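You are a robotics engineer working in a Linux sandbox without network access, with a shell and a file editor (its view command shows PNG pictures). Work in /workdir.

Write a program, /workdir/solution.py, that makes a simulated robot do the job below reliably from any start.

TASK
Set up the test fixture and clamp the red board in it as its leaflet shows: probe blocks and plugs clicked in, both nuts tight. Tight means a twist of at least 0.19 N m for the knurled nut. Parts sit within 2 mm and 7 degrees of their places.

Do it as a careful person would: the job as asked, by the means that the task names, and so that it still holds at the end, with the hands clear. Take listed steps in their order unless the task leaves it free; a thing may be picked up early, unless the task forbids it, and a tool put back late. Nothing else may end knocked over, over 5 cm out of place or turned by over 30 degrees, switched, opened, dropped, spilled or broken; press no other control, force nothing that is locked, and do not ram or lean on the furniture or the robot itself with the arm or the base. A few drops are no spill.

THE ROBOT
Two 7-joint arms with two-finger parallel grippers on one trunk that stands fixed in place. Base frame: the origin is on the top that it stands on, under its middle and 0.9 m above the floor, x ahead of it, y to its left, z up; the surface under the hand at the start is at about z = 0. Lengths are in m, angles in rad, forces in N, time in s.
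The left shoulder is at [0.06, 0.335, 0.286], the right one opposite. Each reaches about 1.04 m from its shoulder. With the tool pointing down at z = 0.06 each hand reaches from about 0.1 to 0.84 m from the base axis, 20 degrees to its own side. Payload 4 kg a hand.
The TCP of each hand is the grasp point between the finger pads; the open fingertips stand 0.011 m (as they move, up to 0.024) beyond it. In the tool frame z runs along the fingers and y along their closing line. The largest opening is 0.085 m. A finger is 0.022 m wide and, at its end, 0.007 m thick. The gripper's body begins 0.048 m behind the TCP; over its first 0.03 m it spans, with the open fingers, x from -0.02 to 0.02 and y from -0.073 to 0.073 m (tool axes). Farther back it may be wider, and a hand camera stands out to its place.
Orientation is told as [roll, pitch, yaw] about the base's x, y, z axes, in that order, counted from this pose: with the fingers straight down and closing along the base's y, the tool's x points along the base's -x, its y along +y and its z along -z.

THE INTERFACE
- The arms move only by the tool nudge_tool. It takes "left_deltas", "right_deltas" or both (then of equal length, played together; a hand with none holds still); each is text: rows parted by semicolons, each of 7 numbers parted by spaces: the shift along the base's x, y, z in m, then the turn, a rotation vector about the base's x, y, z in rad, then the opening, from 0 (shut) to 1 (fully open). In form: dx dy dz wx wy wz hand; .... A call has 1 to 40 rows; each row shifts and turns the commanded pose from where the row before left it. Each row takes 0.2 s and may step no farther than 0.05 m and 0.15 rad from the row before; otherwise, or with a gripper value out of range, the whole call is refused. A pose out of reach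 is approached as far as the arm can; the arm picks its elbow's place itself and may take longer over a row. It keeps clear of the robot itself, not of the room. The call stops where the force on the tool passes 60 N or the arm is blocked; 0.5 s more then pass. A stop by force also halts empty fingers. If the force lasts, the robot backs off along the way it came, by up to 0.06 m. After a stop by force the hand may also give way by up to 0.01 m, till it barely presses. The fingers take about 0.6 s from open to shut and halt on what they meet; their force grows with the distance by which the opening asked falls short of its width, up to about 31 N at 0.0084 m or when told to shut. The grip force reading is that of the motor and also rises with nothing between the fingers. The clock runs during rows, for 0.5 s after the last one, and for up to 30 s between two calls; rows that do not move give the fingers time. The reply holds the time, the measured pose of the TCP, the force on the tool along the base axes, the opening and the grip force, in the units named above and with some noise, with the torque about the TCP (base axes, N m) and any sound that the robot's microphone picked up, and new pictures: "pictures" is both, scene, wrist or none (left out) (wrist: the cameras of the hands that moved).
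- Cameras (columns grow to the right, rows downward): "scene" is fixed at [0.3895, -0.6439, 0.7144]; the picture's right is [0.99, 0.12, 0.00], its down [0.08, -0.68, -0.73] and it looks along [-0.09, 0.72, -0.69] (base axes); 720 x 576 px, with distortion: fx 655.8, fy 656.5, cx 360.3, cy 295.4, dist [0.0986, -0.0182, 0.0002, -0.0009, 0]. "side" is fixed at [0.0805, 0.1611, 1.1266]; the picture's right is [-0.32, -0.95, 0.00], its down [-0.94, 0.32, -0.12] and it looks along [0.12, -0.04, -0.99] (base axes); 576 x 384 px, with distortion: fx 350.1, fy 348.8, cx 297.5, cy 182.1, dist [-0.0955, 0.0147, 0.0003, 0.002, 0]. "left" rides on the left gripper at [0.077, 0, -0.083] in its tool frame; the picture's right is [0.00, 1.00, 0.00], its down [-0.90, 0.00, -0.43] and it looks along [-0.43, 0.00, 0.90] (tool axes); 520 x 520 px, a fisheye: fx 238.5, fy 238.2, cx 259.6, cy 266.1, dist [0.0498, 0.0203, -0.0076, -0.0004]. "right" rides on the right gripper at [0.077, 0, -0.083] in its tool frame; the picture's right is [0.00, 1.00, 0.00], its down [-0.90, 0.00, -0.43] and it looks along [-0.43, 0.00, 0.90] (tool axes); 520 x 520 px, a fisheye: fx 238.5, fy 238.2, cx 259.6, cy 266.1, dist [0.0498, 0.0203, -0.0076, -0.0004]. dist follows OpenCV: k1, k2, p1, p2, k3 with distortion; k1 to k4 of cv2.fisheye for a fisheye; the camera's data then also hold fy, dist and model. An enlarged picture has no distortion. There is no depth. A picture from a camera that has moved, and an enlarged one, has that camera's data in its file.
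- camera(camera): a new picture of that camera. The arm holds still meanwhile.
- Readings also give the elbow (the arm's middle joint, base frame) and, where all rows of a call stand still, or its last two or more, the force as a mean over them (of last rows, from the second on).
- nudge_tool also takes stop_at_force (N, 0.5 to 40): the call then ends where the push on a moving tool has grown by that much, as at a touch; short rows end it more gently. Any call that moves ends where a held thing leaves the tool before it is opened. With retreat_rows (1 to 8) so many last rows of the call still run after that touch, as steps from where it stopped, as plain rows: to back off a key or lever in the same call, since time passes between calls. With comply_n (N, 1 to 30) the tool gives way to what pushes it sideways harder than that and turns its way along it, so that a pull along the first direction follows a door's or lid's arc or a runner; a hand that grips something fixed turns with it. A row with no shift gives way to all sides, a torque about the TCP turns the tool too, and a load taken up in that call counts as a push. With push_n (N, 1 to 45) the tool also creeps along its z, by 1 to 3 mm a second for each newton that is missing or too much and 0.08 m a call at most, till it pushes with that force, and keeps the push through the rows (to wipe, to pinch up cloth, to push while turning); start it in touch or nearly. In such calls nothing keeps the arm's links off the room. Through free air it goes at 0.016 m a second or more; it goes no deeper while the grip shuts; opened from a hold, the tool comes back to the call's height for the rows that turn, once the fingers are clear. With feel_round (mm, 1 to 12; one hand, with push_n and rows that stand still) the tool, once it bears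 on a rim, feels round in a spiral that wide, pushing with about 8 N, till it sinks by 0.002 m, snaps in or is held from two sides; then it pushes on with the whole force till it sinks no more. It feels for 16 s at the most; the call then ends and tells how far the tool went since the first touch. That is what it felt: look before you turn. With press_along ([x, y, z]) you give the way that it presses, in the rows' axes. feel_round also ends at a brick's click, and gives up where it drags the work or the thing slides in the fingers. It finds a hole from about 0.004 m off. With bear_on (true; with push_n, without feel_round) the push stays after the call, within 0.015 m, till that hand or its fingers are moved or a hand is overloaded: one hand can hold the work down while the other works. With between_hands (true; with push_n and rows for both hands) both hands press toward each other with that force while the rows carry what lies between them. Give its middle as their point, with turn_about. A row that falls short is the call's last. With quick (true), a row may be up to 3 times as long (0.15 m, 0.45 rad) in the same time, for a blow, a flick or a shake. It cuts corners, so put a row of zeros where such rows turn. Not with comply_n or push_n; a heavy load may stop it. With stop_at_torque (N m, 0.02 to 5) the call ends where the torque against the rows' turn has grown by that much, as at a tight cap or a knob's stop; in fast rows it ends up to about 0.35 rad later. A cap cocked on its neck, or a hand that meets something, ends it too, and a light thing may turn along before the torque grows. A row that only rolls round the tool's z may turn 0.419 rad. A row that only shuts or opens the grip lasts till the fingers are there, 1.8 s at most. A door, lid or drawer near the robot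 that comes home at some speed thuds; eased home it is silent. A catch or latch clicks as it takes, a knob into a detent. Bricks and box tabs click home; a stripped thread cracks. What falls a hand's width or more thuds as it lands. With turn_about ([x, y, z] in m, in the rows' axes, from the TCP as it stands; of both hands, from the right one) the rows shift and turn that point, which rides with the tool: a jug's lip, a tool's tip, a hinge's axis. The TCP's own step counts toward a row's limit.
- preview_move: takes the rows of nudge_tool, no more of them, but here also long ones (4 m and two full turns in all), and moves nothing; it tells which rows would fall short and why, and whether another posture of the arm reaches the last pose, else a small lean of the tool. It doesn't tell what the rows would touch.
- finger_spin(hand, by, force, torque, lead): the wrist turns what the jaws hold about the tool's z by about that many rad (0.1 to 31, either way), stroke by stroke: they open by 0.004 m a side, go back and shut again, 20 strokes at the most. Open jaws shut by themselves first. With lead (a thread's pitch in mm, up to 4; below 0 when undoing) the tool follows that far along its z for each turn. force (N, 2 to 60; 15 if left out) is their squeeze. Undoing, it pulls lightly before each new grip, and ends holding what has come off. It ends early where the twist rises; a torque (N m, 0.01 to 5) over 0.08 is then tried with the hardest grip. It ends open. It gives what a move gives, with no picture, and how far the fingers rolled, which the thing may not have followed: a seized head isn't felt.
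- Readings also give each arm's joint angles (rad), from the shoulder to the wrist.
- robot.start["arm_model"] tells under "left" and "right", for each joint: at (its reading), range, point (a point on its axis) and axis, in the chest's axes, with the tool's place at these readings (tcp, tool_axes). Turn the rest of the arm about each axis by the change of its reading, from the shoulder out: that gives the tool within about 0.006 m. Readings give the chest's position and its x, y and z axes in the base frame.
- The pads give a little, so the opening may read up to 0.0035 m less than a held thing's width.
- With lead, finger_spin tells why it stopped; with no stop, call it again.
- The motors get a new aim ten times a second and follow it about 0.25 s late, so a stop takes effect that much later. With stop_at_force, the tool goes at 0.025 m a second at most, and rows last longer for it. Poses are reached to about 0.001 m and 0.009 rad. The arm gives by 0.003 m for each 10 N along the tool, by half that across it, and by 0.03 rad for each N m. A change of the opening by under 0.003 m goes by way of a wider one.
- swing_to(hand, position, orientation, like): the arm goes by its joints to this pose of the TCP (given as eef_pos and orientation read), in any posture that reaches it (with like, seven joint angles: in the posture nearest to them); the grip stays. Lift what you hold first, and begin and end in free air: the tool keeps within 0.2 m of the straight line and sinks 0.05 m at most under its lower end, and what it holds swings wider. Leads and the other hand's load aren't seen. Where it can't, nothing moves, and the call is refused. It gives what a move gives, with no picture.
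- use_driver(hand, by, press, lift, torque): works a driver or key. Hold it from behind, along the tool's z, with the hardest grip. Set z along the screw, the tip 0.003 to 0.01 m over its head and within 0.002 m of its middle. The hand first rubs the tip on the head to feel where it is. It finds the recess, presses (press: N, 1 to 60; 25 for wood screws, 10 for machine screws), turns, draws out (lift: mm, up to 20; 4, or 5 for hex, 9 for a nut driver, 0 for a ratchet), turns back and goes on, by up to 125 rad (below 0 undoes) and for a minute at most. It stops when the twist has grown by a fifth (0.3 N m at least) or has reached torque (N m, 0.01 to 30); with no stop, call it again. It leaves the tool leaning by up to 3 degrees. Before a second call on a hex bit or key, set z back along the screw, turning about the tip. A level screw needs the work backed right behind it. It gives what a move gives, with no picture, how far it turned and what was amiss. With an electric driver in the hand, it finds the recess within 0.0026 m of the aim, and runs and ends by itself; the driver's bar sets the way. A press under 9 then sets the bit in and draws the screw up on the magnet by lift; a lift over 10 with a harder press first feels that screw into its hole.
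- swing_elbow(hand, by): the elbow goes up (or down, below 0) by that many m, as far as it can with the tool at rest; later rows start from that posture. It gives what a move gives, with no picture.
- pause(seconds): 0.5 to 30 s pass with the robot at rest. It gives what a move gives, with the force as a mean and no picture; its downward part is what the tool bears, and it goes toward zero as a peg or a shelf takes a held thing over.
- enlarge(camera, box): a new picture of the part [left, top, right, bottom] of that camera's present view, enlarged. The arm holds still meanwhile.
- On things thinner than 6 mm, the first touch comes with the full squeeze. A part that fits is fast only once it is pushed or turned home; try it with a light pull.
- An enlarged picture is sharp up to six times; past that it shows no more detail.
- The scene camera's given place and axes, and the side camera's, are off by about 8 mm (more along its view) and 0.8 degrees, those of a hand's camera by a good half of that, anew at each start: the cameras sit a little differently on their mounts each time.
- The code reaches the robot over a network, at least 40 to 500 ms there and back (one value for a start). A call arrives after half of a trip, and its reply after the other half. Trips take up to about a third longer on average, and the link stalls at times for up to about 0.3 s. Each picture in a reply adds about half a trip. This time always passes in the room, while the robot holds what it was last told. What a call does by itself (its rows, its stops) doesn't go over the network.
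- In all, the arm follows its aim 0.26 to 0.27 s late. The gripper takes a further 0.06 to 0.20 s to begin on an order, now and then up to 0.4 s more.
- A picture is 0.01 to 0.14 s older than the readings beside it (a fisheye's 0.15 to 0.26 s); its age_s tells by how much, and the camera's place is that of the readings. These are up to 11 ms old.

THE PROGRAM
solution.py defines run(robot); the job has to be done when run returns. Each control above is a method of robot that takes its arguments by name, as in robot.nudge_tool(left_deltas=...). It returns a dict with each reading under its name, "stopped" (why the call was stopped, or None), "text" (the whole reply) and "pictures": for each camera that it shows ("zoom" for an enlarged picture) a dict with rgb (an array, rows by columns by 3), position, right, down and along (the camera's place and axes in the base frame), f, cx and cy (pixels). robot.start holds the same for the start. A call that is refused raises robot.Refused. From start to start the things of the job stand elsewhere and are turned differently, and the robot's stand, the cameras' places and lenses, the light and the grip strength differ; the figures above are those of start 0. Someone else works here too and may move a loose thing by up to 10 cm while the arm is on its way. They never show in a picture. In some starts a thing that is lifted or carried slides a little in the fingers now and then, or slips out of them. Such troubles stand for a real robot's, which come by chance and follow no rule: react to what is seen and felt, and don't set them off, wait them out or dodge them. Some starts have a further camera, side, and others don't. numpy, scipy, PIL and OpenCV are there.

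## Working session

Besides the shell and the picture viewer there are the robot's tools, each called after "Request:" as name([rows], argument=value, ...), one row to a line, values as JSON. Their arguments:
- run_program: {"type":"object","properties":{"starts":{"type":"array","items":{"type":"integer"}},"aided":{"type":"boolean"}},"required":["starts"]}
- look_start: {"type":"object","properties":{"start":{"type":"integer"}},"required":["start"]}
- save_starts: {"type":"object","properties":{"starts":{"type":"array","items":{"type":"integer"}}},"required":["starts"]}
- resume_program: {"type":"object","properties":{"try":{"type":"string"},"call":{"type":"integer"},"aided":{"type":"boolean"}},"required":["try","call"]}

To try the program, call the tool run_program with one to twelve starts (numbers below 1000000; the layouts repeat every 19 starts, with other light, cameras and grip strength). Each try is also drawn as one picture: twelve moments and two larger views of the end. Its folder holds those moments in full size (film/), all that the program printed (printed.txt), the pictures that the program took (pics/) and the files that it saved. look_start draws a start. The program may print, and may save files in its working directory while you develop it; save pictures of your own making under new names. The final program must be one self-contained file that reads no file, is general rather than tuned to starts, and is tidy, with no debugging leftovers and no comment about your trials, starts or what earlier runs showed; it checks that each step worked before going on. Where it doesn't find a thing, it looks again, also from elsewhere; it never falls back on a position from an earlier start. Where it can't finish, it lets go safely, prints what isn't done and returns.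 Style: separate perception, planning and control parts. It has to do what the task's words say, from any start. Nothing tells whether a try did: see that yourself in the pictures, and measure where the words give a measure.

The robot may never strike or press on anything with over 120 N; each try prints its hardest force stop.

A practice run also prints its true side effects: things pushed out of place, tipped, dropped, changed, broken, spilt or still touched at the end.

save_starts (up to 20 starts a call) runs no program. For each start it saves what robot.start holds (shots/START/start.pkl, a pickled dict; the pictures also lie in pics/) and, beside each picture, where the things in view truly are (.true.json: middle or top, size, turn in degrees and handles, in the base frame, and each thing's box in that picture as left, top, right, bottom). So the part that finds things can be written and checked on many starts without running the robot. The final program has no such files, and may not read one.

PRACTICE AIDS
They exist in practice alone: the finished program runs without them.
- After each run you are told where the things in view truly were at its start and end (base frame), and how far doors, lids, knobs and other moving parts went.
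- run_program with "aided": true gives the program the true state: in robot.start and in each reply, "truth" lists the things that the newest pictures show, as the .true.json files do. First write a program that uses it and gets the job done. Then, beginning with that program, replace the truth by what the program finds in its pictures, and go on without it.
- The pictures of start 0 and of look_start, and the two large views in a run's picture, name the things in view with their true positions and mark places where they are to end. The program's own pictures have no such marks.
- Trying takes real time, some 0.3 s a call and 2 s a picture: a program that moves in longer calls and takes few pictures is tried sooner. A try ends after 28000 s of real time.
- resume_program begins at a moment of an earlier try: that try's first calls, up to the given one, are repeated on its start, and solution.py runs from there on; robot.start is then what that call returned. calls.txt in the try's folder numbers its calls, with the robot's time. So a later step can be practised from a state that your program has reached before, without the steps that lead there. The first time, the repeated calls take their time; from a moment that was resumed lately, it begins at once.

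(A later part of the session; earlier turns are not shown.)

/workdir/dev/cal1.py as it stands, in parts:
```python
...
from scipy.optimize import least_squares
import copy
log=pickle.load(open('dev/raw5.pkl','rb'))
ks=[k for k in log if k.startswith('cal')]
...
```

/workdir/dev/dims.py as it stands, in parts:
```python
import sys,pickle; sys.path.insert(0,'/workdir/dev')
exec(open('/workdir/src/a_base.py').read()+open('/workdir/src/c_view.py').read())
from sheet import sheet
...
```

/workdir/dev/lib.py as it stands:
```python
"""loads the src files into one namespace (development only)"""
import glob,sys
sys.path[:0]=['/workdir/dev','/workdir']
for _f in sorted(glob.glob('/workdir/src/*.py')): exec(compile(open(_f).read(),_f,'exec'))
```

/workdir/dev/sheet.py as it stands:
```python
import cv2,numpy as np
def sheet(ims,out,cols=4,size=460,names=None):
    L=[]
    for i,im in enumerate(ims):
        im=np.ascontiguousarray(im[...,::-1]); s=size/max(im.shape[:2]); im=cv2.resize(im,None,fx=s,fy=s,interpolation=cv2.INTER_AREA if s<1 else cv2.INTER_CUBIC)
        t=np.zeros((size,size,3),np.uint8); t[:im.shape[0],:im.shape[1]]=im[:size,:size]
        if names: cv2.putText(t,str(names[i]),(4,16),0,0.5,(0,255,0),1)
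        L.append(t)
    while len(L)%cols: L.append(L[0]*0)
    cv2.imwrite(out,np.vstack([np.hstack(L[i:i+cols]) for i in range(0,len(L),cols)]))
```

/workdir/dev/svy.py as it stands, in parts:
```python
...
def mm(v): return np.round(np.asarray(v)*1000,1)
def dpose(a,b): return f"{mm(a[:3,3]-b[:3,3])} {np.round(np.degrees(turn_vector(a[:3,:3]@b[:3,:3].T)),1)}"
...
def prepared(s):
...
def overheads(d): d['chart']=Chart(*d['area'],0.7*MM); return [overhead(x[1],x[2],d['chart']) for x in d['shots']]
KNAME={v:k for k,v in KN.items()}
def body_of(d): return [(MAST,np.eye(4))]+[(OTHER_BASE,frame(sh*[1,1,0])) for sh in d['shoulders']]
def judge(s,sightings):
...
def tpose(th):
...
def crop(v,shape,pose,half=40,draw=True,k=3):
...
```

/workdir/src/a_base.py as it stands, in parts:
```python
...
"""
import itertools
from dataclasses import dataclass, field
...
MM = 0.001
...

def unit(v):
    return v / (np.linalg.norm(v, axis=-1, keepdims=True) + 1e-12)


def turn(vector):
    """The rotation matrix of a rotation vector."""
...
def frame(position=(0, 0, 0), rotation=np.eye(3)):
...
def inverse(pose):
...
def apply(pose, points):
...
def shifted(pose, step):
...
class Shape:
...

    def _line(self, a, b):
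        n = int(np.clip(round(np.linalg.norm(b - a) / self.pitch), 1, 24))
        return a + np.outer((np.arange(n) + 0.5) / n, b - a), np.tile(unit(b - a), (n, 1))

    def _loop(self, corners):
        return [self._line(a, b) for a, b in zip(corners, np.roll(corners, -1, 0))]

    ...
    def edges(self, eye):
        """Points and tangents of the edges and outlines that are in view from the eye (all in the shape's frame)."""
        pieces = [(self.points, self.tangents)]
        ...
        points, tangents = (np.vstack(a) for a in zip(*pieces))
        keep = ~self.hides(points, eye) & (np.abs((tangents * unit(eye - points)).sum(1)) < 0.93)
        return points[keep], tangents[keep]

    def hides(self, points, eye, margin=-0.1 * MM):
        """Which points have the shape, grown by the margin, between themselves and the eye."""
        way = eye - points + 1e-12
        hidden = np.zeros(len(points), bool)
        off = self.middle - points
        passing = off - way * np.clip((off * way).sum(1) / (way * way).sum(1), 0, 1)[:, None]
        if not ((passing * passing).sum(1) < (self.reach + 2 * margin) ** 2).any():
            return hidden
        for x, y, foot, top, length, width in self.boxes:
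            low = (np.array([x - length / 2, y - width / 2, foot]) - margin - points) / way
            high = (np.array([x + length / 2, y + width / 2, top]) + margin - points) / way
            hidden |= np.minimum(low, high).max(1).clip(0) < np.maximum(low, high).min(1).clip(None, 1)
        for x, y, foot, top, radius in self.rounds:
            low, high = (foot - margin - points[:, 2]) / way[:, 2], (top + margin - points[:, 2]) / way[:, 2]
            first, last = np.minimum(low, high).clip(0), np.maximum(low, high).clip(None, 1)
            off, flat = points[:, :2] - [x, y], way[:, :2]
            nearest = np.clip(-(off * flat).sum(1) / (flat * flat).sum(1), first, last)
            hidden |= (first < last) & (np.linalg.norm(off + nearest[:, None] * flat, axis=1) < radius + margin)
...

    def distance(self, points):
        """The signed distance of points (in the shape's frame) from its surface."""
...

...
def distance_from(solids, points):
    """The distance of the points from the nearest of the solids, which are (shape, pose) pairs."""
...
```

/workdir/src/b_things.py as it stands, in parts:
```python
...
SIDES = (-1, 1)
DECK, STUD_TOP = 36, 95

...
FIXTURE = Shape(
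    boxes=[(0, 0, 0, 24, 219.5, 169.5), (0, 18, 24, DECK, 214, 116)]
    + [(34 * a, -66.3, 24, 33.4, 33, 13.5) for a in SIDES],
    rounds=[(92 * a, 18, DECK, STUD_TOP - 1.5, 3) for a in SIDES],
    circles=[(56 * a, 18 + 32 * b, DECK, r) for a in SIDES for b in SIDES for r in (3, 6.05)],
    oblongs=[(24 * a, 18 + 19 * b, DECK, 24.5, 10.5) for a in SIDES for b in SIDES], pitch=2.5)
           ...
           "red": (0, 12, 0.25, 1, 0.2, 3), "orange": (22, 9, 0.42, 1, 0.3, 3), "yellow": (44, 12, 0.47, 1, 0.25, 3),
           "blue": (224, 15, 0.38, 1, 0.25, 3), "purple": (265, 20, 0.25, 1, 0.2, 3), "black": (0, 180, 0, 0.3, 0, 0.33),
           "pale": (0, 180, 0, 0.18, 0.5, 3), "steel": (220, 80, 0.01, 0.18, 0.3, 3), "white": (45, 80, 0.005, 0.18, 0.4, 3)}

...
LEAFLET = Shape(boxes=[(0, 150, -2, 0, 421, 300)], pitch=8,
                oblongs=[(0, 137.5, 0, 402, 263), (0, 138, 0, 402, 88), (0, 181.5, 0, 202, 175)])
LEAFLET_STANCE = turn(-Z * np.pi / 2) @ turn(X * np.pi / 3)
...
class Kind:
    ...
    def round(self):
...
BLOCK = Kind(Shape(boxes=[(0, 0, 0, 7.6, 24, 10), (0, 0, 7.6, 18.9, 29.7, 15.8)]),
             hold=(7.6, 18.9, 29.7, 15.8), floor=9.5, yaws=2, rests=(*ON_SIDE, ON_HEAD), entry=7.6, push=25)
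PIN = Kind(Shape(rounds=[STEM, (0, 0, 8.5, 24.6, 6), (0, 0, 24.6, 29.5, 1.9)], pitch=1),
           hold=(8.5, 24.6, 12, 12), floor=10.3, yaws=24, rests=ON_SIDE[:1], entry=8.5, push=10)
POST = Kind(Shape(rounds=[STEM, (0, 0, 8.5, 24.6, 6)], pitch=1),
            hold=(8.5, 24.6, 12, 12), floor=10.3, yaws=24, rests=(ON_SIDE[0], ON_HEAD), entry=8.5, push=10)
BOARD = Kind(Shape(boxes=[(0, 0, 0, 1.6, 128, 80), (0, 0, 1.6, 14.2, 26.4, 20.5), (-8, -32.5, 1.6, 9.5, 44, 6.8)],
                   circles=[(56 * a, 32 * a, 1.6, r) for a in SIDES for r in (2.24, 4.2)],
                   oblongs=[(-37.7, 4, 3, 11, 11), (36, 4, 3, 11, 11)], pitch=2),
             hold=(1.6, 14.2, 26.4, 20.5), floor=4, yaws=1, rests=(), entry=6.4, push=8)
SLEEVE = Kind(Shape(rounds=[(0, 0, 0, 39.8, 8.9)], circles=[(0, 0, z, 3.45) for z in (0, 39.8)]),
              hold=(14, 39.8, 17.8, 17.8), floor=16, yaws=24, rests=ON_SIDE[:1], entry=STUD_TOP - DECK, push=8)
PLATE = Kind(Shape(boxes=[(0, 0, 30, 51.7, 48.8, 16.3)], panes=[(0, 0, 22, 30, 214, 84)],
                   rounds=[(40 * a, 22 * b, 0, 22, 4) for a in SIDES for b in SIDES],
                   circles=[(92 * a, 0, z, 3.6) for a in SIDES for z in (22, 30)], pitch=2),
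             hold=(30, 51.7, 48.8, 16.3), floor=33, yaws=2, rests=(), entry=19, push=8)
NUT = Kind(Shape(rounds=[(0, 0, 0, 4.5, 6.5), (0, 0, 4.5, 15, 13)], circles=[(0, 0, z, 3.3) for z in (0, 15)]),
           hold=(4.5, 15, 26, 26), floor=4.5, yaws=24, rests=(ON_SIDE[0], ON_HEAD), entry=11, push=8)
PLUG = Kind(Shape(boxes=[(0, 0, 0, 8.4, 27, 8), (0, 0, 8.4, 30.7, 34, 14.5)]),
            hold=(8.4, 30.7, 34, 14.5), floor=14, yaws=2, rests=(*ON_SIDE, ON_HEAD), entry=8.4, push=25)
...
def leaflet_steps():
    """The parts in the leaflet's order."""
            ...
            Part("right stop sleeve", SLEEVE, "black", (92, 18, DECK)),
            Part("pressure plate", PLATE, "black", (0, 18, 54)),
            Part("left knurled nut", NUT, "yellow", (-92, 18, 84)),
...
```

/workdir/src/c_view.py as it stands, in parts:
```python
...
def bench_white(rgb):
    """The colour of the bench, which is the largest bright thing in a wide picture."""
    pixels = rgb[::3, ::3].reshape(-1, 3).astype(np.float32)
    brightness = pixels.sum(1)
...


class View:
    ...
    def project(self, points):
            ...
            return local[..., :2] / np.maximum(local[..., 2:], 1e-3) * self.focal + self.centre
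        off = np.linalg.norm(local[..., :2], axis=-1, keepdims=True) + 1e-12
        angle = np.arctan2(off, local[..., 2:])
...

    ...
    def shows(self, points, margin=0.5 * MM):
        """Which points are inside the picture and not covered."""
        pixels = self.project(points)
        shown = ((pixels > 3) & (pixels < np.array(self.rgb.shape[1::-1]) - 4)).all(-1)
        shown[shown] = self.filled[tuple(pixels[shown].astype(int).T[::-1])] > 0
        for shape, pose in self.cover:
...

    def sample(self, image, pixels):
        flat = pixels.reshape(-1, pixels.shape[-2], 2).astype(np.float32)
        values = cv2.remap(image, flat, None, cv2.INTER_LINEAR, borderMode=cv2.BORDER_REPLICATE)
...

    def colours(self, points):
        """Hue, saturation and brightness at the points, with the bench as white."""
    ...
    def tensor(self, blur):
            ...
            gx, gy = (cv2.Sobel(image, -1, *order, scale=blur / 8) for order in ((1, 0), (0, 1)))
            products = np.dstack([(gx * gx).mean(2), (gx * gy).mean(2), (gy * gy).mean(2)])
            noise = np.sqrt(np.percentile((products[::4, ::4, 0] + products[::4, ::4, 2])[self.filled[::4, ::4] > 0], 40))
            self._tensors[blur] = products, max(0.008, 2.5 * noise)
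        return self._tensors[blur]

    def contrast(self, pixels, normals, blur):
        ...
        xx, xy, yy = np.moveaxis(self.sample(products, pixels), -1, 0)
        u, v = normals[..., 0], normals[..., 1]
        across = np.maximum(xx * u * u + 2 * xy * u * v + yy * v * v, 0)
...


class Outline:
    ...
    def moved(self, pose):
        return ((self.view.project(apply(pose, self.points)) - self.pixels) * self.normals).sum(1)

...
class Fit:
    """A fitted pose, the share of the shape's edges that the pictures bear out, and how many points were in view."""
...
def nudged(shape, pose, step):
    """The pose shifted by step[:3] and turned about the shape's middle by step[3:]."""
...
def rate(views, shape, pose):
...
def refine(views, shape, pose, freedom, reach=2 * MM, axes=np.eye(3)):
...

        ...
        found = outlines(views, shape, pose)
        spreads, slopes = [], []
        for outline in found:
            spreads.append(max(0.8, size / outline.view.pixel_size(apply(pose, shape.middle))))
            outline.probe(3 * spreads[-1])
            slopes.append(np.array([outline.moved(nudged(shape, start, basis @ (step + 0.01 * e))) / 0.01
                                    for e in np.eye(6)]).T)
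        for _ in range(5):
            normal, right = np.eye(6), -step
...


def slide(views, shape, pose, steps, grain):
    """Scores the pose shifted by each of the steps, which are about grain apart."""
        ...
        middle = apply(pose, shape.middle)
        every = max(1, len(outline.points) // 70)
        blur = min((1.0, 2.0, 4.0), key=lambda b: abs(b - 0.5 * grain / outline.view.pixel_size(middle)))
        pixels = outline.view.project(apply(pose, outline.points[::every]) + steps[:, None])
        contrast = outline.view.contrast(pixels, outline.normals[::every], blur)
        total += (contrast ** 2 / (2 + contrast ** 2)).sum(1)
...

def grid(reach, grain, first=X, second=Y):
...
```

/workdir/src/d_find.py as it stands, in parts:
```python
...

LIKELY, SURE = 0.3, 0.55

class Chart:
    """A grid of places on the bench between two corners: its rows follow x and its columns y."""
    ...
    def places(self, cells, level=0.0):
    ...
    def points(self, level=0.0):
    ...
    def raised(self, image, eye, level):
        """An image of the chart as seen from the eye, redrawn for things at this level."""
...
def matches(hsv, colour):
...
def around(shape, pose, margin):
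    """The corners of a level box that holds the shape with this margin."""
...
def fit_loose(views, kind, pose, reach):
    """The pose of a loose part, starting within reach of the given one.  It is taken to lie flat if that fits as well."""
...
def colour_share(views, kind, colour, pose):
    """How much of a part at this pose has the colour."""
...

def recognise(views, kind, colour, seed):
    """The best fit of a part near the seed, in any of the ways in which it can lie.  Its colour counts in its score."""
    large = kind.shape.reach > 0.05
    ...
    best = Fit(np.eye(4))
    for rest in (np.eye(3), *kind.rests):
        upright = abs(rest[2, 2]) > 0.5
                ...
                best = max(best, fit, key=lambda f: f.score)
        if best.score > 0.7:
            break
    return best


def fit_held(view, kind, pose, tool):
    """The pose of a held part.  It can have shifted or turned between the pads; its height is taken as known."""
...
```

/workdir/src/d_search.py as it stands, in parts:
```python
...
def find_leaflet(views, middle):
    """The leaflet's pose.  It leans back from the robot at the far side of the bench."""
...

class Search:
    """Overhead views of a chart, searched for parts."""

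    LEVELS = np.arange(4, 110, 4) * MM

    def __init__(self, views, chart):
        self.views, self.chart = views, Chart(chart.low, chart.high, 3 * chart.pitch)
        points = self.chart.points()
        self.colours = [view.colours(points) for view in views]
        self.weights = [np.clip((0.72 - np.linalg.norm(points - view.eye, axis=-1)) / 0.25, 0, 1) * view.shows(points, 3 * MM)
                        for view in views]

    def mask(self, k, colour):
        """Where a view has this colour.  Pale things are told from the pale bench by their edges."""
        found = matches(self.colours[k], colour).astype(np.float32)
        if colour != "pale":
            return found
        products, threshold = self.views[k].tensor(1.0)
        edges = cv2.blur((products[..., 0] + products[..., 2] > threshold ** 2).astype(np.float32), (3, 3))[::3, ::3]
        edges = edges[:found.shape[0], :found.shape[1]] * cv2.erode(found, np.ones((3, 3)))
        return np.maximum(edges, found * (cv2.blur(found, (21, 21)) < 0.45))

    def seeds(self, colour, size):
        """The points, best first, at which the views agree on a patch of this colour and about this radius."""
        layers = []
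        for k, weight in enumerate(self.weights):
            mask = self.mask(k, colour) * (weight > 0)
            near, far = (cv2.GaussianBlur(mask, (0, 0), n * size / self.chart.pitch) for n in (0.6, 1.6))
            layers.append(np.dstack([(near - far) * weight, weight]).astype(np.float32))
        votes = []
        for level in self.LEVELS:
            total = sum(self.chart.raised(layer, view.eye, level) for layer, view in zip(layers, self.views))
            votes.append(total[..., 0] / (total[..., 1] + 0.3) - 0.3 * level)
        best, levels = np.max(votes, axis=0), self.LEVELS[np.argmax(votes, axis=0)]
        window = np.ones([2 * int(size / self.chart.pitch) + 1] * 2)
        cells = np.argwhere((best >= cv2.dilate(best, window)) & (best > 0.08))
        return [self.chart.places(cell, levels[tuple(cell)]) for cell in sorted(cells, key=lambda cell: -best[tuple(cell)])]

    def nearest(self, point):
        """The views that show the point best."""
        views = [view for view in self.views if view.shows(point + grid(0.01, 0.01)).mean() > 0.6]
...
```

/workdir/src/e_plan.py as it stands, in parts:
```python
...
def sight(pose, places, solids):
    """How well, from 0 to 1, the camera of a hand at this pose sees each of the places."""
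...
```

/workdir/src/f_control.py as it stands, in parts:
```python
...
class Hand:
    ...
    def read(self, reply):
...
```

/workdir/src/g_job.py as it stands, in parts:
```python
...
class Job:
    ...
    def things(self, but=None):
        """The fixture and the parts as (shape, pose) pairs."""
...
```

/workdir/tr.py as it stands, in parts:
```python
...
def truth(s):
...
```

View /workdir/pics/a.jpg

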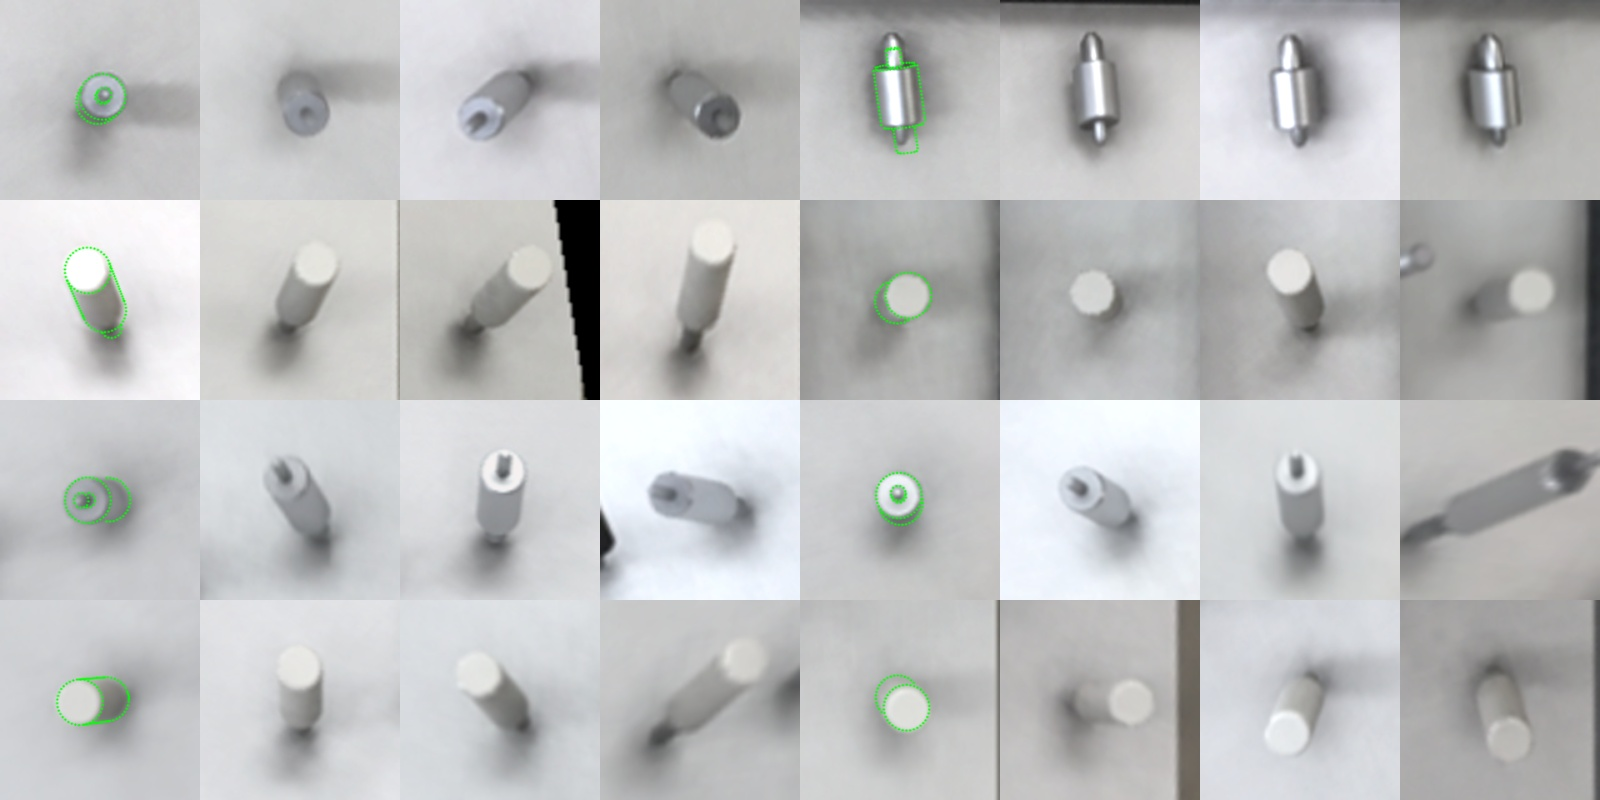

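View /workdir/pics/b.jpg

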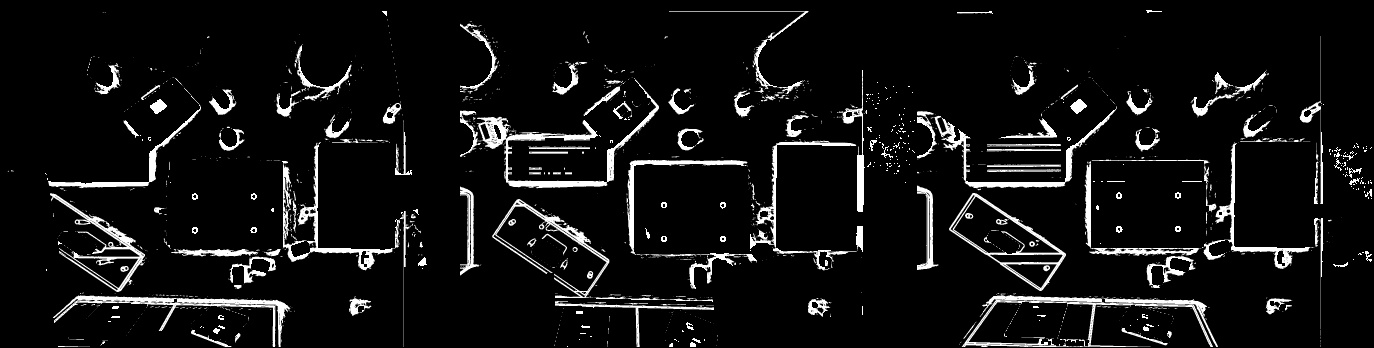

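```bash
cd /workdir; python3 - <<'E'
p='src/c_view.py'; s=open(p).read()
s=s.replace('''    def sample(self''','''    def around(self, point, radius):
        """The part of this view that shows a ball, with no more cover than may hide some of it."""
        ball = point + radius * np.array(list(itertools.product(np.linspace(-1, 1, 5), repeat=3)))
        pixels, size = self.project(ball), np.array(self.rgb.shape[1::-1])
        low = np.clip(pixels.min(0), 0, size - 16).astype(int)
        high = np.clip(pixels.max(0), low + 16, size).astype(int)
        part, window = copy.copy(self), np.s_[low[1]:high[1], low[0]:high[0]]
        part.rgb, part.filled, part.centre, part._tensors = self.rgb[window], self.filled[window], self.centre - low, {}
        part.cover = [(shape, pose) for shape, pose in self.cover
                      if shape.hides(apply(inverse(pose), ball), apply(inverse(pose), self.eye), radius / 4).any()]
        return part

    def sample(self''')
s=s.replace('''            noise = np.sqrt(np.percentile((products[::4, ::4, 0] + products[::4, ::4, 2])[self.filled[::4, ::4] > 0], 40))
''','''            noise = np.sqrt(np.percentile(products[::4, ::4, 0] + products[::4, ::4, 2], 30))
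''')
s=s.replace("max(0.008, 2.5 * noise)","max(0.008, 2.8 * noise)")
open(p,'w').write(s)
p='src/a_base.py'; s=open(p).read(); s=s.replace('import itertools','import copy\nimport itertools'); open(p,'w').write(s)

p='src/d_search.py'; s=open(p).read()
a=s.index('class Search:')
s=s[:a]+'''class Search:
    """Overhead views of a chart, searched for parts."""

    LEVELS = np.array([6, 12, 18, 24, 30, 37, 44, 52, 62, 75, 90]) * MM

    def __init__(self, views, chart):
        self.views, self.chart = views, Chart(chart.low, chart.high, 3 * chart.pitch)
        self.layers, points, rough = [], self.chart.points(), self.chart.points()[::3, ::3]
        for view in views:
            weight = np.clip((0.72 - np.linalg.norm(rough - view.eye, axis=-1)) / 0.25, 0, 1) * view.shows(rough, 2 * MM)
            weight = cv2.erode(cv2.resize(weight.astype(np.float32), self.chart.shape[::-1]), np.ones((5, 5)))
            grey = cv2.GaussianBlur(np.log(view.rgb.mean(2, dtype=np.float32) + 25), (0, 0), 1.2)
            sharp = np.clip((np.abs(cv2.Laplacian(grey, -1)) - 0.003) / 0.005, 0, 1)
            self.layers.append((view.eye, view.colours(points), cv2.blur(sharp, (3, 3))[::3, ::3].copy(), weight))

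    def seeds(self, colour, size):
        """The points, best first, at which the views agree on a patch of this colour and about this radius.

        Pale things are told from the pale bench by their sharp edges.
        """
        totals = np.zeros((len(self.LEVELS), *self.chart.shape, 2), np.float32)
        for eye, hsv, sharp, weight in self.layers:
            mask = matches(hsv, colour).astype(np.float32)
            if colour == "pale":
                mask = np.maximum(sharp * cv2.erode(mask, np.ones((3, 3))), mask * (cv2.blur(mask, (21, 21)) < 0.4))
            near, far = (cv2.GaussianBlur(mask * (weight > 0), (0, 0), n * size / self.chart.pitch) for n in (0.6, 1.6))
            layer = np.dstack([(near - far) * weight, weight])
            for total, level in zip(totals, self.LEVELS):
                total += self.chart.raised(layer, eye, level)
        votes = totals[..., 0] / (totals[..., 1] + 0.5) - 0.3 * self.LEVELS[:, None, None]
        best, levels = votes.max(0), self.LEVELS[votes.argmax(0)]
        window = np.ones([2 * int(size / self.chart.pitch) + 1] * 2)
        cells = np.argwhere((best >= cv2.dilate(best, window)) & (best > 0.04))
        return [self.chart.places(cell, levels[tuple(cell)]) for cell in sorted(cells, key=lambda cell: -best[tuple(cell)])]

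    def nearest(self, point, radius):
        """The views that show the point best, cut down to its surroundings."""
        views = [view for view in self.views if view.shows(point + grid(0.01, 0.01)).mean() > 0.6]
        return [view.around(point, radius) for view in sorted(views, key=lambda view: np.linalg.norm(view.eye - point))[:4]]

    def find(self, wanted, known):
        """Sightings (score, kind, colour, pose) of the wanted parts, best first, away from the known things."""
        sorts, sightings = {}, []
        for part in wanted:
            hue = "pale" if part.colour in ("steel", "white") else part.colour
            sorts.setdefault((0.04 if part.kind is BOARD else 0.009, hue), []).append((part.kind, part.colour))
        for (size, hue), missing in sorted(sorts.items(), key=lambda sort: (sort[0][1] == "pale", -sort[0][0])):
            seeds = [seed for seed in self.seeds(hue, size) if distance_from(known, seed) > 4 * MM]
            for upright, seed in itertools.product((True, False), seeds[:6 + 3 * len(missing)]):
                if missing and distance_from(known, seed) > 4 * MM:
                    views = self.nearest(seed, 0.02 + max(kind.shape.reach for kind, _ in missing))
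                    trials = [(recognise(views, kind, colour, seed, [np.eye(3)] if upright else kind.rests), kind, colour)
                              for kind, colour in set(missing)]
                    fit, kind, colour = max(trials, key=lambda trial: trial[0].score)
                    if fit.score > LIKELY and distance_from(known, apply(fit.pose, kind.core)) > 2 * MM:
                        sightings.append((fit.score, kind, colour, fit.pose))
                        if fit.score > SURE:
                            known = known + [(kind.shape, fit.pose)]
                            missing.remove((kind, colour))
        return sorted(sightings, key=lambda sighting: -sighting[0])
'''
open(p,'w').write(s)
p='src/d_find.py'; s=open(p).read()
s=s.replace('''def recognise(views, kind, colour, seed):
    """The best fit of a part near the seed, in any of the ways in which it can lie.  Its colour counts in its score."""''','''def recognise(views, kind, colour, seed, rests):
    """The best fit of a part near the seed that lies in one of these ways.  Its colour counts in its score."""''')
s=s.replace("for rest in (np.eye(3), *kind.rests):","for rest in rests:").replace('''        if best.score > 0.7:
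            break
''','').replace("LIKELY, SURE = 0.3, 0.55","LIKELY, SURE = 0.28, 0.5")
open(p,'w').write(s)
E
cat > dev/t4.py <<'E'
from svy import *
from sheet import sheet
ims=[];names=[]
for s in (0,6,8,10):
    d=prepared(s); ov=overheads(d); lf=find_leaflet([x[1] for x in d['shots']],frame(d['fixture'][1,3]*Y)); known=body_of(d)+[(FIXTURE,d['fixture']),(LEAFLET,lf.pose)]
    for v in ov: v.cover=v.cover+known[-2:]
    known+=[(k.shape,p) for k,p in (tpose(th) for th in truth(s) if th['name'].split()[-1] not in('pin','post','fixture'))]
    t=time.time(); S=Search(ov,d['chart']); t1=time.time()-t; t=time.time(); seeds=np.array([x for x in S.seeds('pale',0.009) if distance_from(known,x)>.004]); print(s,'init',round(t1,1),'seeds',len(seeds),round(time.time()-t,1),mm(seeds[:12]).astype(int).tolist())
    for th in truth(s):
        if th['name'].split()[-1] in('pin','post'):
            e=np.linalg.norm(seeds[:,:2]-th['centre'][:2],axis=1); print('  ',th['name'],'seed#',e.argmin(),mm(seeds[e.argmin()]-th['centre']),end='')
    print()
    wp={0:(176,-139),8:(228,23)}.get(s)
    if wp:
        seed=np.array([*wp,16])*MM; vs=S.nearest(seed,0.04); f=recognise(vs,PLUG,'white',seed,[np.eye(3)]); print('white plug',f.score,rate(vs,PLUG.shape,f.pose).score,colour_share(vs,PLUG,'white',f.pose))
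        ims+=[crop(v,PLUG.shape,f.pose,45,draw=k) for k in (0,1) for v in (vs+vs)[:4]]
sheet(ims,'pics/a.jpg',8,220)
E
python3 dev/t4.py | sed 's/np.float64//g; s/np.float32//g' | cut -c1-360
```

```text
0 init 2.0 seeds 277 1.2 [[522, 250, 18], [186, 433, 18], [520, 101, 18], [125, 145, 18], [368, 559, 75], [484, -324, 6], [335, -324, 6], [459, -320, 6], [171, -129, 24], [200, -62, 6], [383, -320, 6], [625, 307, 6]]
   locating pin seed# 1 [-0.8  0.5  2. ]   locating pin seed# 0 [0.2 0.8 2. ]   support post seed# 2 [0.1 1.7 6. ]   support post seed# 3 [3.3 2.8 6. ]
white plug 0.3748161527254286 0.30569917459533547 0.47706422018348627
6 init 1.7 seeds 235 1.1 [[476, 414, 12], [377, 290, 18], [169, 469, 18], [335, -324, 6], [566, 393, 18], [486, -324, 6], [465, -322, 44], [425, -320, 6], [375, -320, 6], [402, -320, 6], [217, -263, 18], [459, 588, 30]]
   locating pin seed# 4 [ 0.3 -1.6  2. ]   locating pin seed# 0 [ 3.  -0.6  6. ]   support post seed# 2 [0.4 1.  6. ]   support post seed# 1 [0.3 1.5 6. ]
8 init 2.2 seeds 229 1.3 [[536, 433, 18], [530, 248, 18], [354, 405, 24], [335, -325, 6], [482, -325, 6], [446, -323, 6], [297, 149, 90], [381, -323, 44], [574, 267, 6], [581, 351, 6], [221, 40, 24], [129, 355, 18]]
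   locating pin seed# 1 [ 0.6 -1.8  2. ]   locating pin seed# 0 [-1.1 -1.   2. ]   support post seed# 11 [-0.5  1.3  6. ]   support post seed# 2 [0.2 0.7 8. ]
white plug 0.3173635153342446 0.25189300617882115 0.7247706422018348
10 init 1.4 seeds 233 0.8 [[51, 685, 24], [98, 570, 18], [116, 532, 18], [392, 772, 12], [245, 314, 24], [211, 106, 90], [-46, 799, 6], [79, 799, 6], [-23, 799, 6], [312, 908, 52], [100, 595, 90], [221, 303, 18]]
   locating pin seed# 1 [-2.  -0.6  2. ]   locating pin seed# 0 [1.8 0.9 8. ]   support post seed# 2 [1.9 1.6 6. ]   support post seed# 3 [2. 1. 0.]
```

View /workdir/pics/a.jpg

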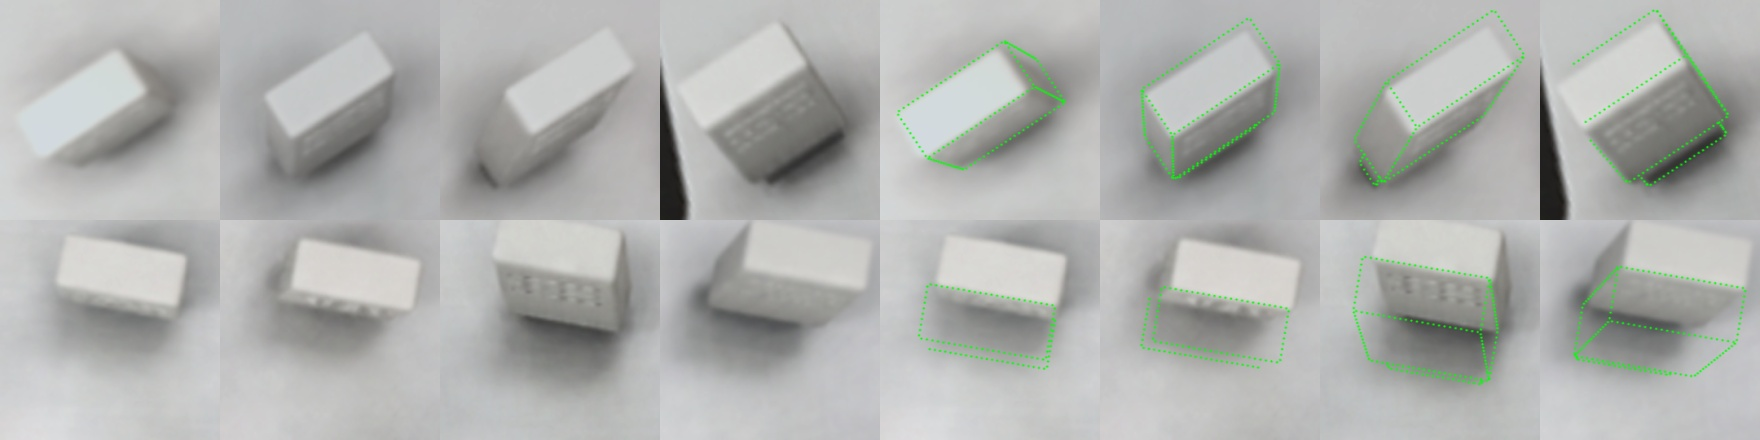

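```bash
cd /workdir; python3 - <<'E'
p='src/d_search.py'; s=open(p).read()
s=s.replace('''            near, far = (cv2.GaussianBlur(mask * (weight > 0), (0, 0), n * size / self.chart.pitch) for n in (0.6, 1.6))
            layer = np.dstack([(near - far) * weight, weight])
''','''            layer = np.dstack([patchiness(mask * (weight > 0), 0.75 * size / self.chart.pitch) * weight, weight])
''')
s=s.replace('''class Search:''','''def patchiness(mask, blur):
    """How much each place of the mask is the middle of a patch of this size, rather than of a line or a wide field."""
    smooth = cv2.GaussianBlur(mask, (0, 0), blur)
    xx, xy, yy = (cv2.Sobel(smooth, -1, *order, scale=-blur ** 2 / 4) for order in ((2, 0), (1, 1), (0, 2)))
    return (xx + yy - np.hypot(xx - yy, 2 * xy)).clip(0)


class Search:''')
s=s.replace("(0.04 if part.kind is BOARD else 0.009, hue)","({BOARD: 0.04, PLUG: 0.014}.get(part.kind, 0.009), hue)")
s=s.replace('''votes = totals[..., 0] / (totals[..., 1] + 0.5) - 0.3 * self.LEVELS[:, None, None]''','''votes = totals[..., 0] / (totals[..., 1] + 0.5) * (1 - 5 * self.LEVELS[:, None, None])''')
s=s.replace("(best > 0.04)","(best > 0.025)")
s=s.replace('''key=lambda sort: (sort[0][1] == "pale", -sort[0][0])):''','''key=lambda sort: (sort[0][1] == "pale", sort[0][0] < 0.02, sort[0])):''')
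open(p,'w').write(s)
E
cat > dev/t3.py <<'E'
from svy import *
import sys,lib
from multiprocessing import Pool
cv2.setNumThreads(1)
def one(s):
    d=prepared(s); ov=overheads(d); t=time.time(); wides=[x[1] for x in d['shots']]
    lf=find_leaflet(wides,frame(d['fixture'][1,3]*Y)); a=f"leaflet {lf.score:.2f} {dpose(lf.pose,frame(d['fixture'][1,3]*Y,LEAFLET_STANCE))}"
    known=body_of(d)+[(FIXTURE,d['fixture']),(LEAFLET,lf.pose)]
    for v in ov: v.cover=v.cover+known[-2:]
    S=Search(ov,d['chart']); r=S.find(leaflet_steps(),known); judge(s,r); print('    ',a,round(time.time()-t,1),flush=True)
    pickle.dump((lf.pose,[(sc,KNAME[k],c,p) for sc,k,c,p in r]),open(f'dev/prep/found{s}.pkl','wb'))
with Pool(2) as P: P.map(one,list(map(int,sys.argv[1:])),1)
E
OMP_NUM_THREADS=1 python3 dev/t3.py 0 6 8 10
```

```text
6 sleeve 0.75; block 0.72; sleeve 0.70; nut 0.70; block 0.69; nut 0.69; block 0.68; block 0.64; plug 0.59; pin 0.58; post 0.55; post 0.54; <red block 0.48 [482 193   9] t0>; pin 0.44; <white plug 0.33 [ 208 -270   11] t94>; <black sleeve 0.32 [401 432  16] t3>; <steel pin 0.30 [163   1  15] t81 is sensor board> | MISSED [('pressure plate', [0.436, -0.145, 0.026]), ('sensor board', [0.166, -0.007, 0.014])]
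     leaflet 0.51 [ 556.6 -107.1    4.1] [ 0.1  1.1 -0.9] 103.1
0 block 0.68; block 0.67; nut 0.64; block 0.62; sleeve 0.60; sleeve 0.59; nut 0.58 [[ 0.5  1.6 -2.3] yaw0 tilt 8/0]; pin 0.54; block 0.52; pin 0.52; post 0.50; plug 0.41; <purple plug 0.40 [  94 -249   15] t0>; post 0.40; <red block 0.38 [500  54   9] t0>; <white post 0.38 [128 -18   6] t90>; <purple plug 0.38 [  89 -250   14] t81>; <purple plug 0.37 [  92 -247   15] t97>; <white plug 0.29 [ 171 -141   12] t87> | MISSED [('pressure plate', [0.418, -0.168, 0.026]), ('sensor board', [0.162, -0.025, 0.013])]
     leaflet 0.46 [572.3 -38.3   4.6] [0.4 1.7 3.3] 116.0
10 sleeve 0.75; nut 0.71; block 0.70; sleeve 0.70; block 0.69; nut 0.66; block 0.62; block 0.59; pin 0.57; <white plug 0.57 [234 311  15] t0>; pin 0.57; post 0.55; plug 0.54; post 0.50; <blue block 0.41 [164 429   9] t0>; <black sleeve 0.29 [173 718  19] t0> | MISSED [('pressure plate', [0.324, 0.193, 0.026]), ('sensor board', [0.16, 0.192, 0.02])]
     leaflet 0.53 [ 456.1 -140.3    4.5] [ 0.2 -0.6  5.9] 86.4
8 sleeve 0.76; sleeve 0.74; block 0.73; block 0.70; nut 0.67; post 0.66; plug 0.62; block 0.61; pin 0.60; pin 0.58; post 0.54; block 0.44 [[ 0.5 -4.1 -2.5] yaw-0 tilt 0/0]; <red block 0.42 [221 119   2] t12>; <red block 0.42 [517 320   9] t0>; nut 0.41 [[-1.4 -2.6 -8.5] yaw0 tilt 3/21]; <red block 0.37 [519 313   9] t180>; <white plug 0.37 [215  31  15] t0>; <red block 0.36 [241 157   7] t11>; <white plug 0.36 [213  24  15] t0>; <white plug 0.36 [213  28  13] t91>; <yellow nut 0.36 [414 328  13] t90>; <red block 0.34 [519 319   9] t180>; <white plug 0.33 [213  27  12] t92>; <red block 0.32 [241 161   7] t102> | MISSED [('pressure plate', [0.411, -0.184, 0.026]), ('sensor board', [0.183, 0.168, 0.007])]
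     leaflet 0.54 [575.   56.9   5.3] [-0.2 -1.1 -4.3] 133.4
```

```bash
cd /workdir; python3 - <<'E'
p='src/a_base.py'; s=open(p).read()
s=s.replace('''def unit(v):
    return v / (np.linalg.norm(v, axis=-1, keepdims=True) + 1e-12)
''','''def dot(a, b):
    return np.einsum("...i,...i->...", a, b)


def length_of(v):
    return np.sqrt(dot(v, v))


def unit(v):
    return v / (length_of(v)[..., None] + 1e-12)
''')
a=s.index('    def _line('); b=s.index('    def _loop(')
s=s[:a]+'''    def _line(self, a, b):
        n = min(max(round(length_of(b - a) / self.pitch), 1), 24)
        return a + (np.arange(0.5, n) / n)[:, None] * (b - a), np.ones((n, 1)) * unit(b - a)

'''+s[b:]
s=s.replace("(np.abs((tangents * unit(eye - points)).sum(1)) < 0.93)","(np.abs(dot(tangents, unit(eye - points))) < 0.93)")
a=s.index('    def hides('); b=s.index('    def distance(')
s=s[:a]+'''    def hides(self, points, eye, margin=-0.1 * MM):
        """Which points have the shape, grown by the margin, between themselves and the eye."""
        hidden, start = np.zeros(len(points), bool), np.ascontiguousarray(points.T)
        way = eye[:, None] - start + 1e-12
        for x, y, foot, top, length, width in self.boxes:
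            low = (np.array([[x - length / 2], [y - width / 2], [foot]]) - margin - start) / way
            high = (np.array([[x + length / 2], [y + width / 2], [top]]) + margin - start) / way
            hidden |= np.minimum(low, high).max(0, initial=0) < np.maximum(low, high).min(0, initial=1)
        for x, y, foot, top, radius in self.rounds:
            low, high = (foot - margin - start[2]) / way[2], (top + margin - start[2]) / way[2]
            first, last = np.maximum(np.minimum(low, high), 0), np.minimum(np.maximum(low, high), 1)
            u, v = start[0] - x, start[1] - y
            nearest = np.minimum(np.maximum(-(u * way[0] + v * way[1]) / (way[0] ** 2 + way[1] ** 2), first), last)
            hidden |= (first < last) & (np.hypot(u + nearest * way[0], v + nearest * way[1]) < radius + margin)
        return hidden

'''+s[b:]
open(p,'w').write(s)

p='src/c_view.py'; s=open(p).read()
s=s.replace("off = np.linalg.norm(local[..., :2], axis=-1, keepdims=True) + 1e-12","off = length_of(local[..., :2])[..., None] + 1e-12")
s=s.replace('''        shown = ((pixels > 3) & (pixels < np.array(self.rgb.shape[1::-1]) - 4)).all(-1)
''','''        inside = (pixels > 3) & (pixels < np.array(self.rgb.shape[1::-1]) - 4)
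        shown = inside[..., 0] & inside[..., 1]
''')
s=s.replace("products = np.dstack([(gx * gx).mean(2), (gx * gy).mean(2), (gy * gy).mean(2)])","products = np.dstack([dot(gx, gx), dot(gx, gy), dot(gy, gy)]) / 3")
s=s.replace("u, v = normals[..., 0], normals[..., 1]","u, v = np.moveaxis(normals.astype(np.float32), -1, 0)")
s=s.replace("return ((self.view.project(apply(pose, self.points)) - self.pixels) * self.normals).sum(1)","return dot(self.view.project(apply(pose, self.points)) - self.pixels, self.normals)")
s=s.replace('''        pixels = outline.view.project(apply(pose, outline.points[::every]) + steps[:, None])
''','''        if shape is LEAFLET:
            pixels = outline.view.project(apply(pose, outline.points[::every]) + steps[:, None])
        else:
            moves = outline.view.project(middle + steps) - outline.view.project(middle)
            pixels = outline.pixels[::every].astype(np.float32) + moves[:, None].astype(np.float32)
''').replace("len(outline.points) // 70","len(outline.points) // 50")
s=s.replace("flat = pixels.reshape(-1, pixels.shape[-2], 2).astype(np.float32)","flat = pixels.reshape(-1, pixels.shape[-2], 2).astype(np.float32, copy=False)")
s=s.replace('''            slopes.append(np.array([outline.moved(nudged(shape, start, basis @ (step + 0.01 * e))) / 0.01
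                                    for e in np.eye(6)]).T)
        for _ in range(5):''','''            slopes.append(np.array([outline.moved(trial) / 0.01 for trial in trials]).T)
        for _ in range(4):''').replace('''        spreads, slopes = [], []
''','''        spreads, slopes = [], []
        trials = [nudged(shape, start, basis @ (step + 0.01 * e)) for e in np.eye(6)]
''')
open(p,'w').write(s)

p='src/b_things.py'; s=open(p).read()
s=s.replace('''"black": (0, 180, 0, 0.3, 0, 0.33),
''','''"black": (0, 180, 0, 0.3, 0, 0.3),
           "dark": (0, 180, 0, 0.25, 0, 0.5),
''').replace('PLATE, "black"','PLATE, "dark"')
open(p,'w').write(s)

p='src/d_search.py'; s=open(p).read()
s=s.replace('''            self.layers.append((view.eye, view.colours(points), cv2.blur(sharp, (3, 3))[::3, ::3].copy(), weight))
''','''            hsv = view.colours(points)
            bench = cv2.blur(matches(hsv, "pale").astype(np.float32), (21, 21))
            self.layers.append((view.eye, hsv, cv2.blur(sharp, (3, 3))[::3, ::3].copy(), bench, weight))
''')
s=s.replace("for eye, hsv, sharp, weight in","for eye, hsv, sharp, bench, weight in")
s=s.replace('''mask * (cv2.blur(mask, (21, 21)) < 0.4))
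            layer = np.dstack([patchiness(mask * (weight > 0), 0.75 * size / self.chart.pitch) * weight, weight])
''','''mask * (bench < 0.4))
            else:
                mask = cv2.morphologyEx(mask, cv2.MORPH_CLOSE, window[:len(window) // 2, :len(window) // 2])
            patches = patchiness(mask * (weight > 0), 0.75 * size / self.chart.pitch)
            layer = np.dstack([patches * (0.4 + 0.6 * bench) * weight, weight])
''')
s=s.replace('''        window = np.ones([2 * int(size / self.chart.pitch) + 1] * 2)
''','').replace('''        totals = np.zeros(''','''        window = np.ones([2 * int(size / self.chart.pitch) + 1] * 2)
        totals = np.zeros(''')
s=s.replace('''        cells = np.argwhere((best >= cv2.dilate(best, window)) & (best > 0.025))
        return [self.chart.places(cell, levels[tuple(cell)]) for cell in sorted(cells, key=lambda cell: -best[tuple(cell)])]
''','''        peaks = zip(*np.nonzero((best >= cv2.dilate(best, window)) & (best > 0.012)))
        return [(best[cell], self.chart.places(cell, levels[cell])) for cell in sorted(peaks, key=lambda cell: -best[cell])]
''').replace('"""The points, best first, at which the views agree on a patch of this colour and about this radius.','"""The (vote, point) pairs, best first, at which the views agree on a patch of this colour and about this radius.')
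a=s.index('    def find(')
s=s[:a]+'''    def sight(self, kind, colour, count, known, rivals):
        """Sightings (score, kind, colour, pose) from the best seeds, until so many things are found."""
        size = {BOARD: 0.04, PLATE: 0.018, PLUG: 0.015, BLOCK: 0.012}.get(kind, 0.009)
        seeds = self.seeds("pale" if colour in ("steel", "white") else colour, size)
        seeds = [(vote, seed) for vote, seed in seeds if distance_from(known, seed) > 4 * MM]
        likely, sure, least_vote = 0, 0, 0
        for vote, seed in seeds[:5 + 3 * count]:
            if sure >= count or likely >= count and vote < 0.5 * least_vote:
                break
            if distance_from(known, seed) > 4 * MM:
                views = self.nearest(seed, 0.025 + kind.shape.reach)
                fit, *sort = max(((recognise(views, *sort, seed), *sort) for sort in [(kind, colour), *rivals]),
                                 key=lambda trial: trial[0].score)
                if fit.score > LIKELY and distance_from(known, apply(fit.pose, sort[0].core)) > 2 * MM:
                    yield fit.score, *sort, fit.pose
                    likely, sure, least_vote = likely + 1, sure + (fit.score > SURE), vote
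                    known += [(sort[0].shape, fit.pose)] * int(fit.score > (LIKELY + SURE) / 2)

    def find(self, wanted, known):
        """Sightings of the wanted parts, best first, away from the known things.  Look-alikes are sought together."""
        known, sightings = list(known), []
        for family in FAMILIES:
            count = sum((part.kind, part.colour) in family for part in wanted)
            if count:
                sightings += self.sight(*family[0], count, known, family[1:])
        return sorted(sightings, key=lambda sighting: -sighting[0])
'''
s=s.replace('''def patchiness(''','''# The order of the search: large and plainly coloured things first, so that their details are not taken for parts.
FAMILIES = [[(BOARD, "red")], [(PLATE, "dark")], [(PLUG, "purple")], [(BLOCK, "red")], [(BLOCK, "blue")],
            [(BLOCK, "orange")], [(BLOCK, "yellow"), (NUT, "yellow")], [(SLEEVE, "black")],
            [(PIN, "steel"), (POST, "white")], [(PLUG, "white")]]


def patchiness(''')
open(p,'w').write(s)

p='src/d_find.py'; s=open(p).read()
a=s.index('def recognise('); b=s.index('def fit_held(')
s=s[:a]+'''def recognise(views, kind, colour, seed):
    """The best fit of a part near the seed, in any of the ways in which it can lie.  Its colour counts in its score."""
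    large = kind.shape.reach > 0.05
    grain = 3 * MM if large else 1.6 * MM
    flat, best = grid(7 * grain, grain), Fit(np.eye(4))
    for rests in ([np.eye(3)], kind.rests):
        trials = []
        for rest in rests:
            sector = 2 * np.pi / (kind.yaws if abs(rest[2, 2]) > 0.5 else 1)
            for yaw in np.arange(0, sector - 1e-6, np.pi / (24 if large else 10)):
                pose = frame(seed - turn(yaw * Z) @ rest @ kind.core, turn(yaw * Z) @ rest)
                level = apply(pose, kind.shape.hull)[:, 2].min()
                levels = (0, TRAY * MM) if level < 0.02 else (0, level - 3 * MM, level + 3 * MM)
                steps = np.vstack([flat + (other - level) * Z for other in levels])
                scores = slide(views[:3], kind.shape, pose, steps, grain)
                trials.append((scores.max(), shifted(pose, steps[scores.argmax()])))
        for score, pose in sorted(trials, key=lambda trial: -trial[0])[:3]:
            share = 0.5 + 0.5 * min(1, colour_share(views, kind, colour, pose) / 0.6)
            if 1.3 * score * share > max(best.score, LIKELY):
                fit = fit_loose(views, kind, pose, 0)
                best = max(best, Fit(fit.pose, fit.score * share, fit.count), key=lambda f: f.score)
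        if best.score > SURE:
            break
    return best


'''+s[b:]
open(p,'w').write(s)
p='src/b_things.py'; s=open(p).read(); s=s.replace("DECK, STUD_TOP = 36, 95","DECK, STUD_TOP, TRAY = 36, 95, 13"); open(p,'w').write(s)
E
OMP_NUM_THREADS=1 python3 dev/t3.py 0 6 8 10
```

```text
6 sleeve 0.75; block 0.72; sleeve 0.70; nut 0.70; nut 0.69; block 0.69; block 0.68; block 0.64; board 0.63; plug 0.59; pin 0.58; post 0.55; post 0.54; <steel pin 0.45 [ 335 -334   32] t87>; pin 0.44; <black sleeve 0.43 [257 353   9] t103>; <white plug 0.43 [ 208 -270   15] t0>; <black sleeve 0.39 [258 437  10] t103>; <dark plate 0.34 [671 176  25] t0> | MISSED [('pressure plate', [0.436, -0.145, 0.026])]
     leaflet 0.51 [ 556.6 -106.3    4.3] [ 0.2  1.1 -0.9] 23.0
0 block 0.68; block 0.67; nut 0.64; nut 0.64; block 0.62; sleeve 0.60; board 0.60; sleeve 0.59; pin 0.54; block 0.52; pin 0.52; post 0.50; plate 0.45; plug 0.41; post 0.40; <steel pin 0.39 [ 333 -334   26] t88>; <white plug 0.39 [ 171 -141   15] t0>; <white post 0.36 [592 295  17] t98>; <black sleeve 0.35 [272 311   8] t90>; <black sleeve 0.33 [276 429  20] t99> | MISSED []
     leaflet 0.45 [572.3 -38.    4.6] [0.4 1.7 3.3] 25.3
10 sleeve 0.75; nut 0.71; block 0.70; sleeve 0.70; block 0.69; nut 0.66; block 0.62; block 0.59; board 0.59; pin 0.57; <white plug 0.57 [234 311  15] t0>; pin 0.57; post 0.55; plug 0.54; post 0.50; <black sleeve 0.40 [173 720   8] t90>; <black sleeve 0.39 [173 600  14] t102> | MISSED [('pressure plate', [0.324, 0.193, 0.026])]
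     leaflet 0.52 [ 456.3 -139.7    4.1] [ 0.3 -0.8  5.8] 16.2
8 sleeve 0.76; sleeve 0.74; block 0.73; nut 0.73; block 0.70; block 0.70; nut 0.69; board 0.67; post 0.66; plug 0.62; block 0.61; pin 0.60; pin 0.58; post 0.55; plate 0.53; <white plug 0.50 [214  27  15] t0>; <black sleeve 0.38 [271 419  10] t99>; <black sleeve 0.38 [271 322   8] t90>; <black sleeve 0.31 [365 391  18] t108>; <white plug 0.29 [283 171  -6] t90> | MISSED []
     leaflet 0.53 [575.1  57.    5.1] [-0.2 -1.1 -4.3] 20.3
```

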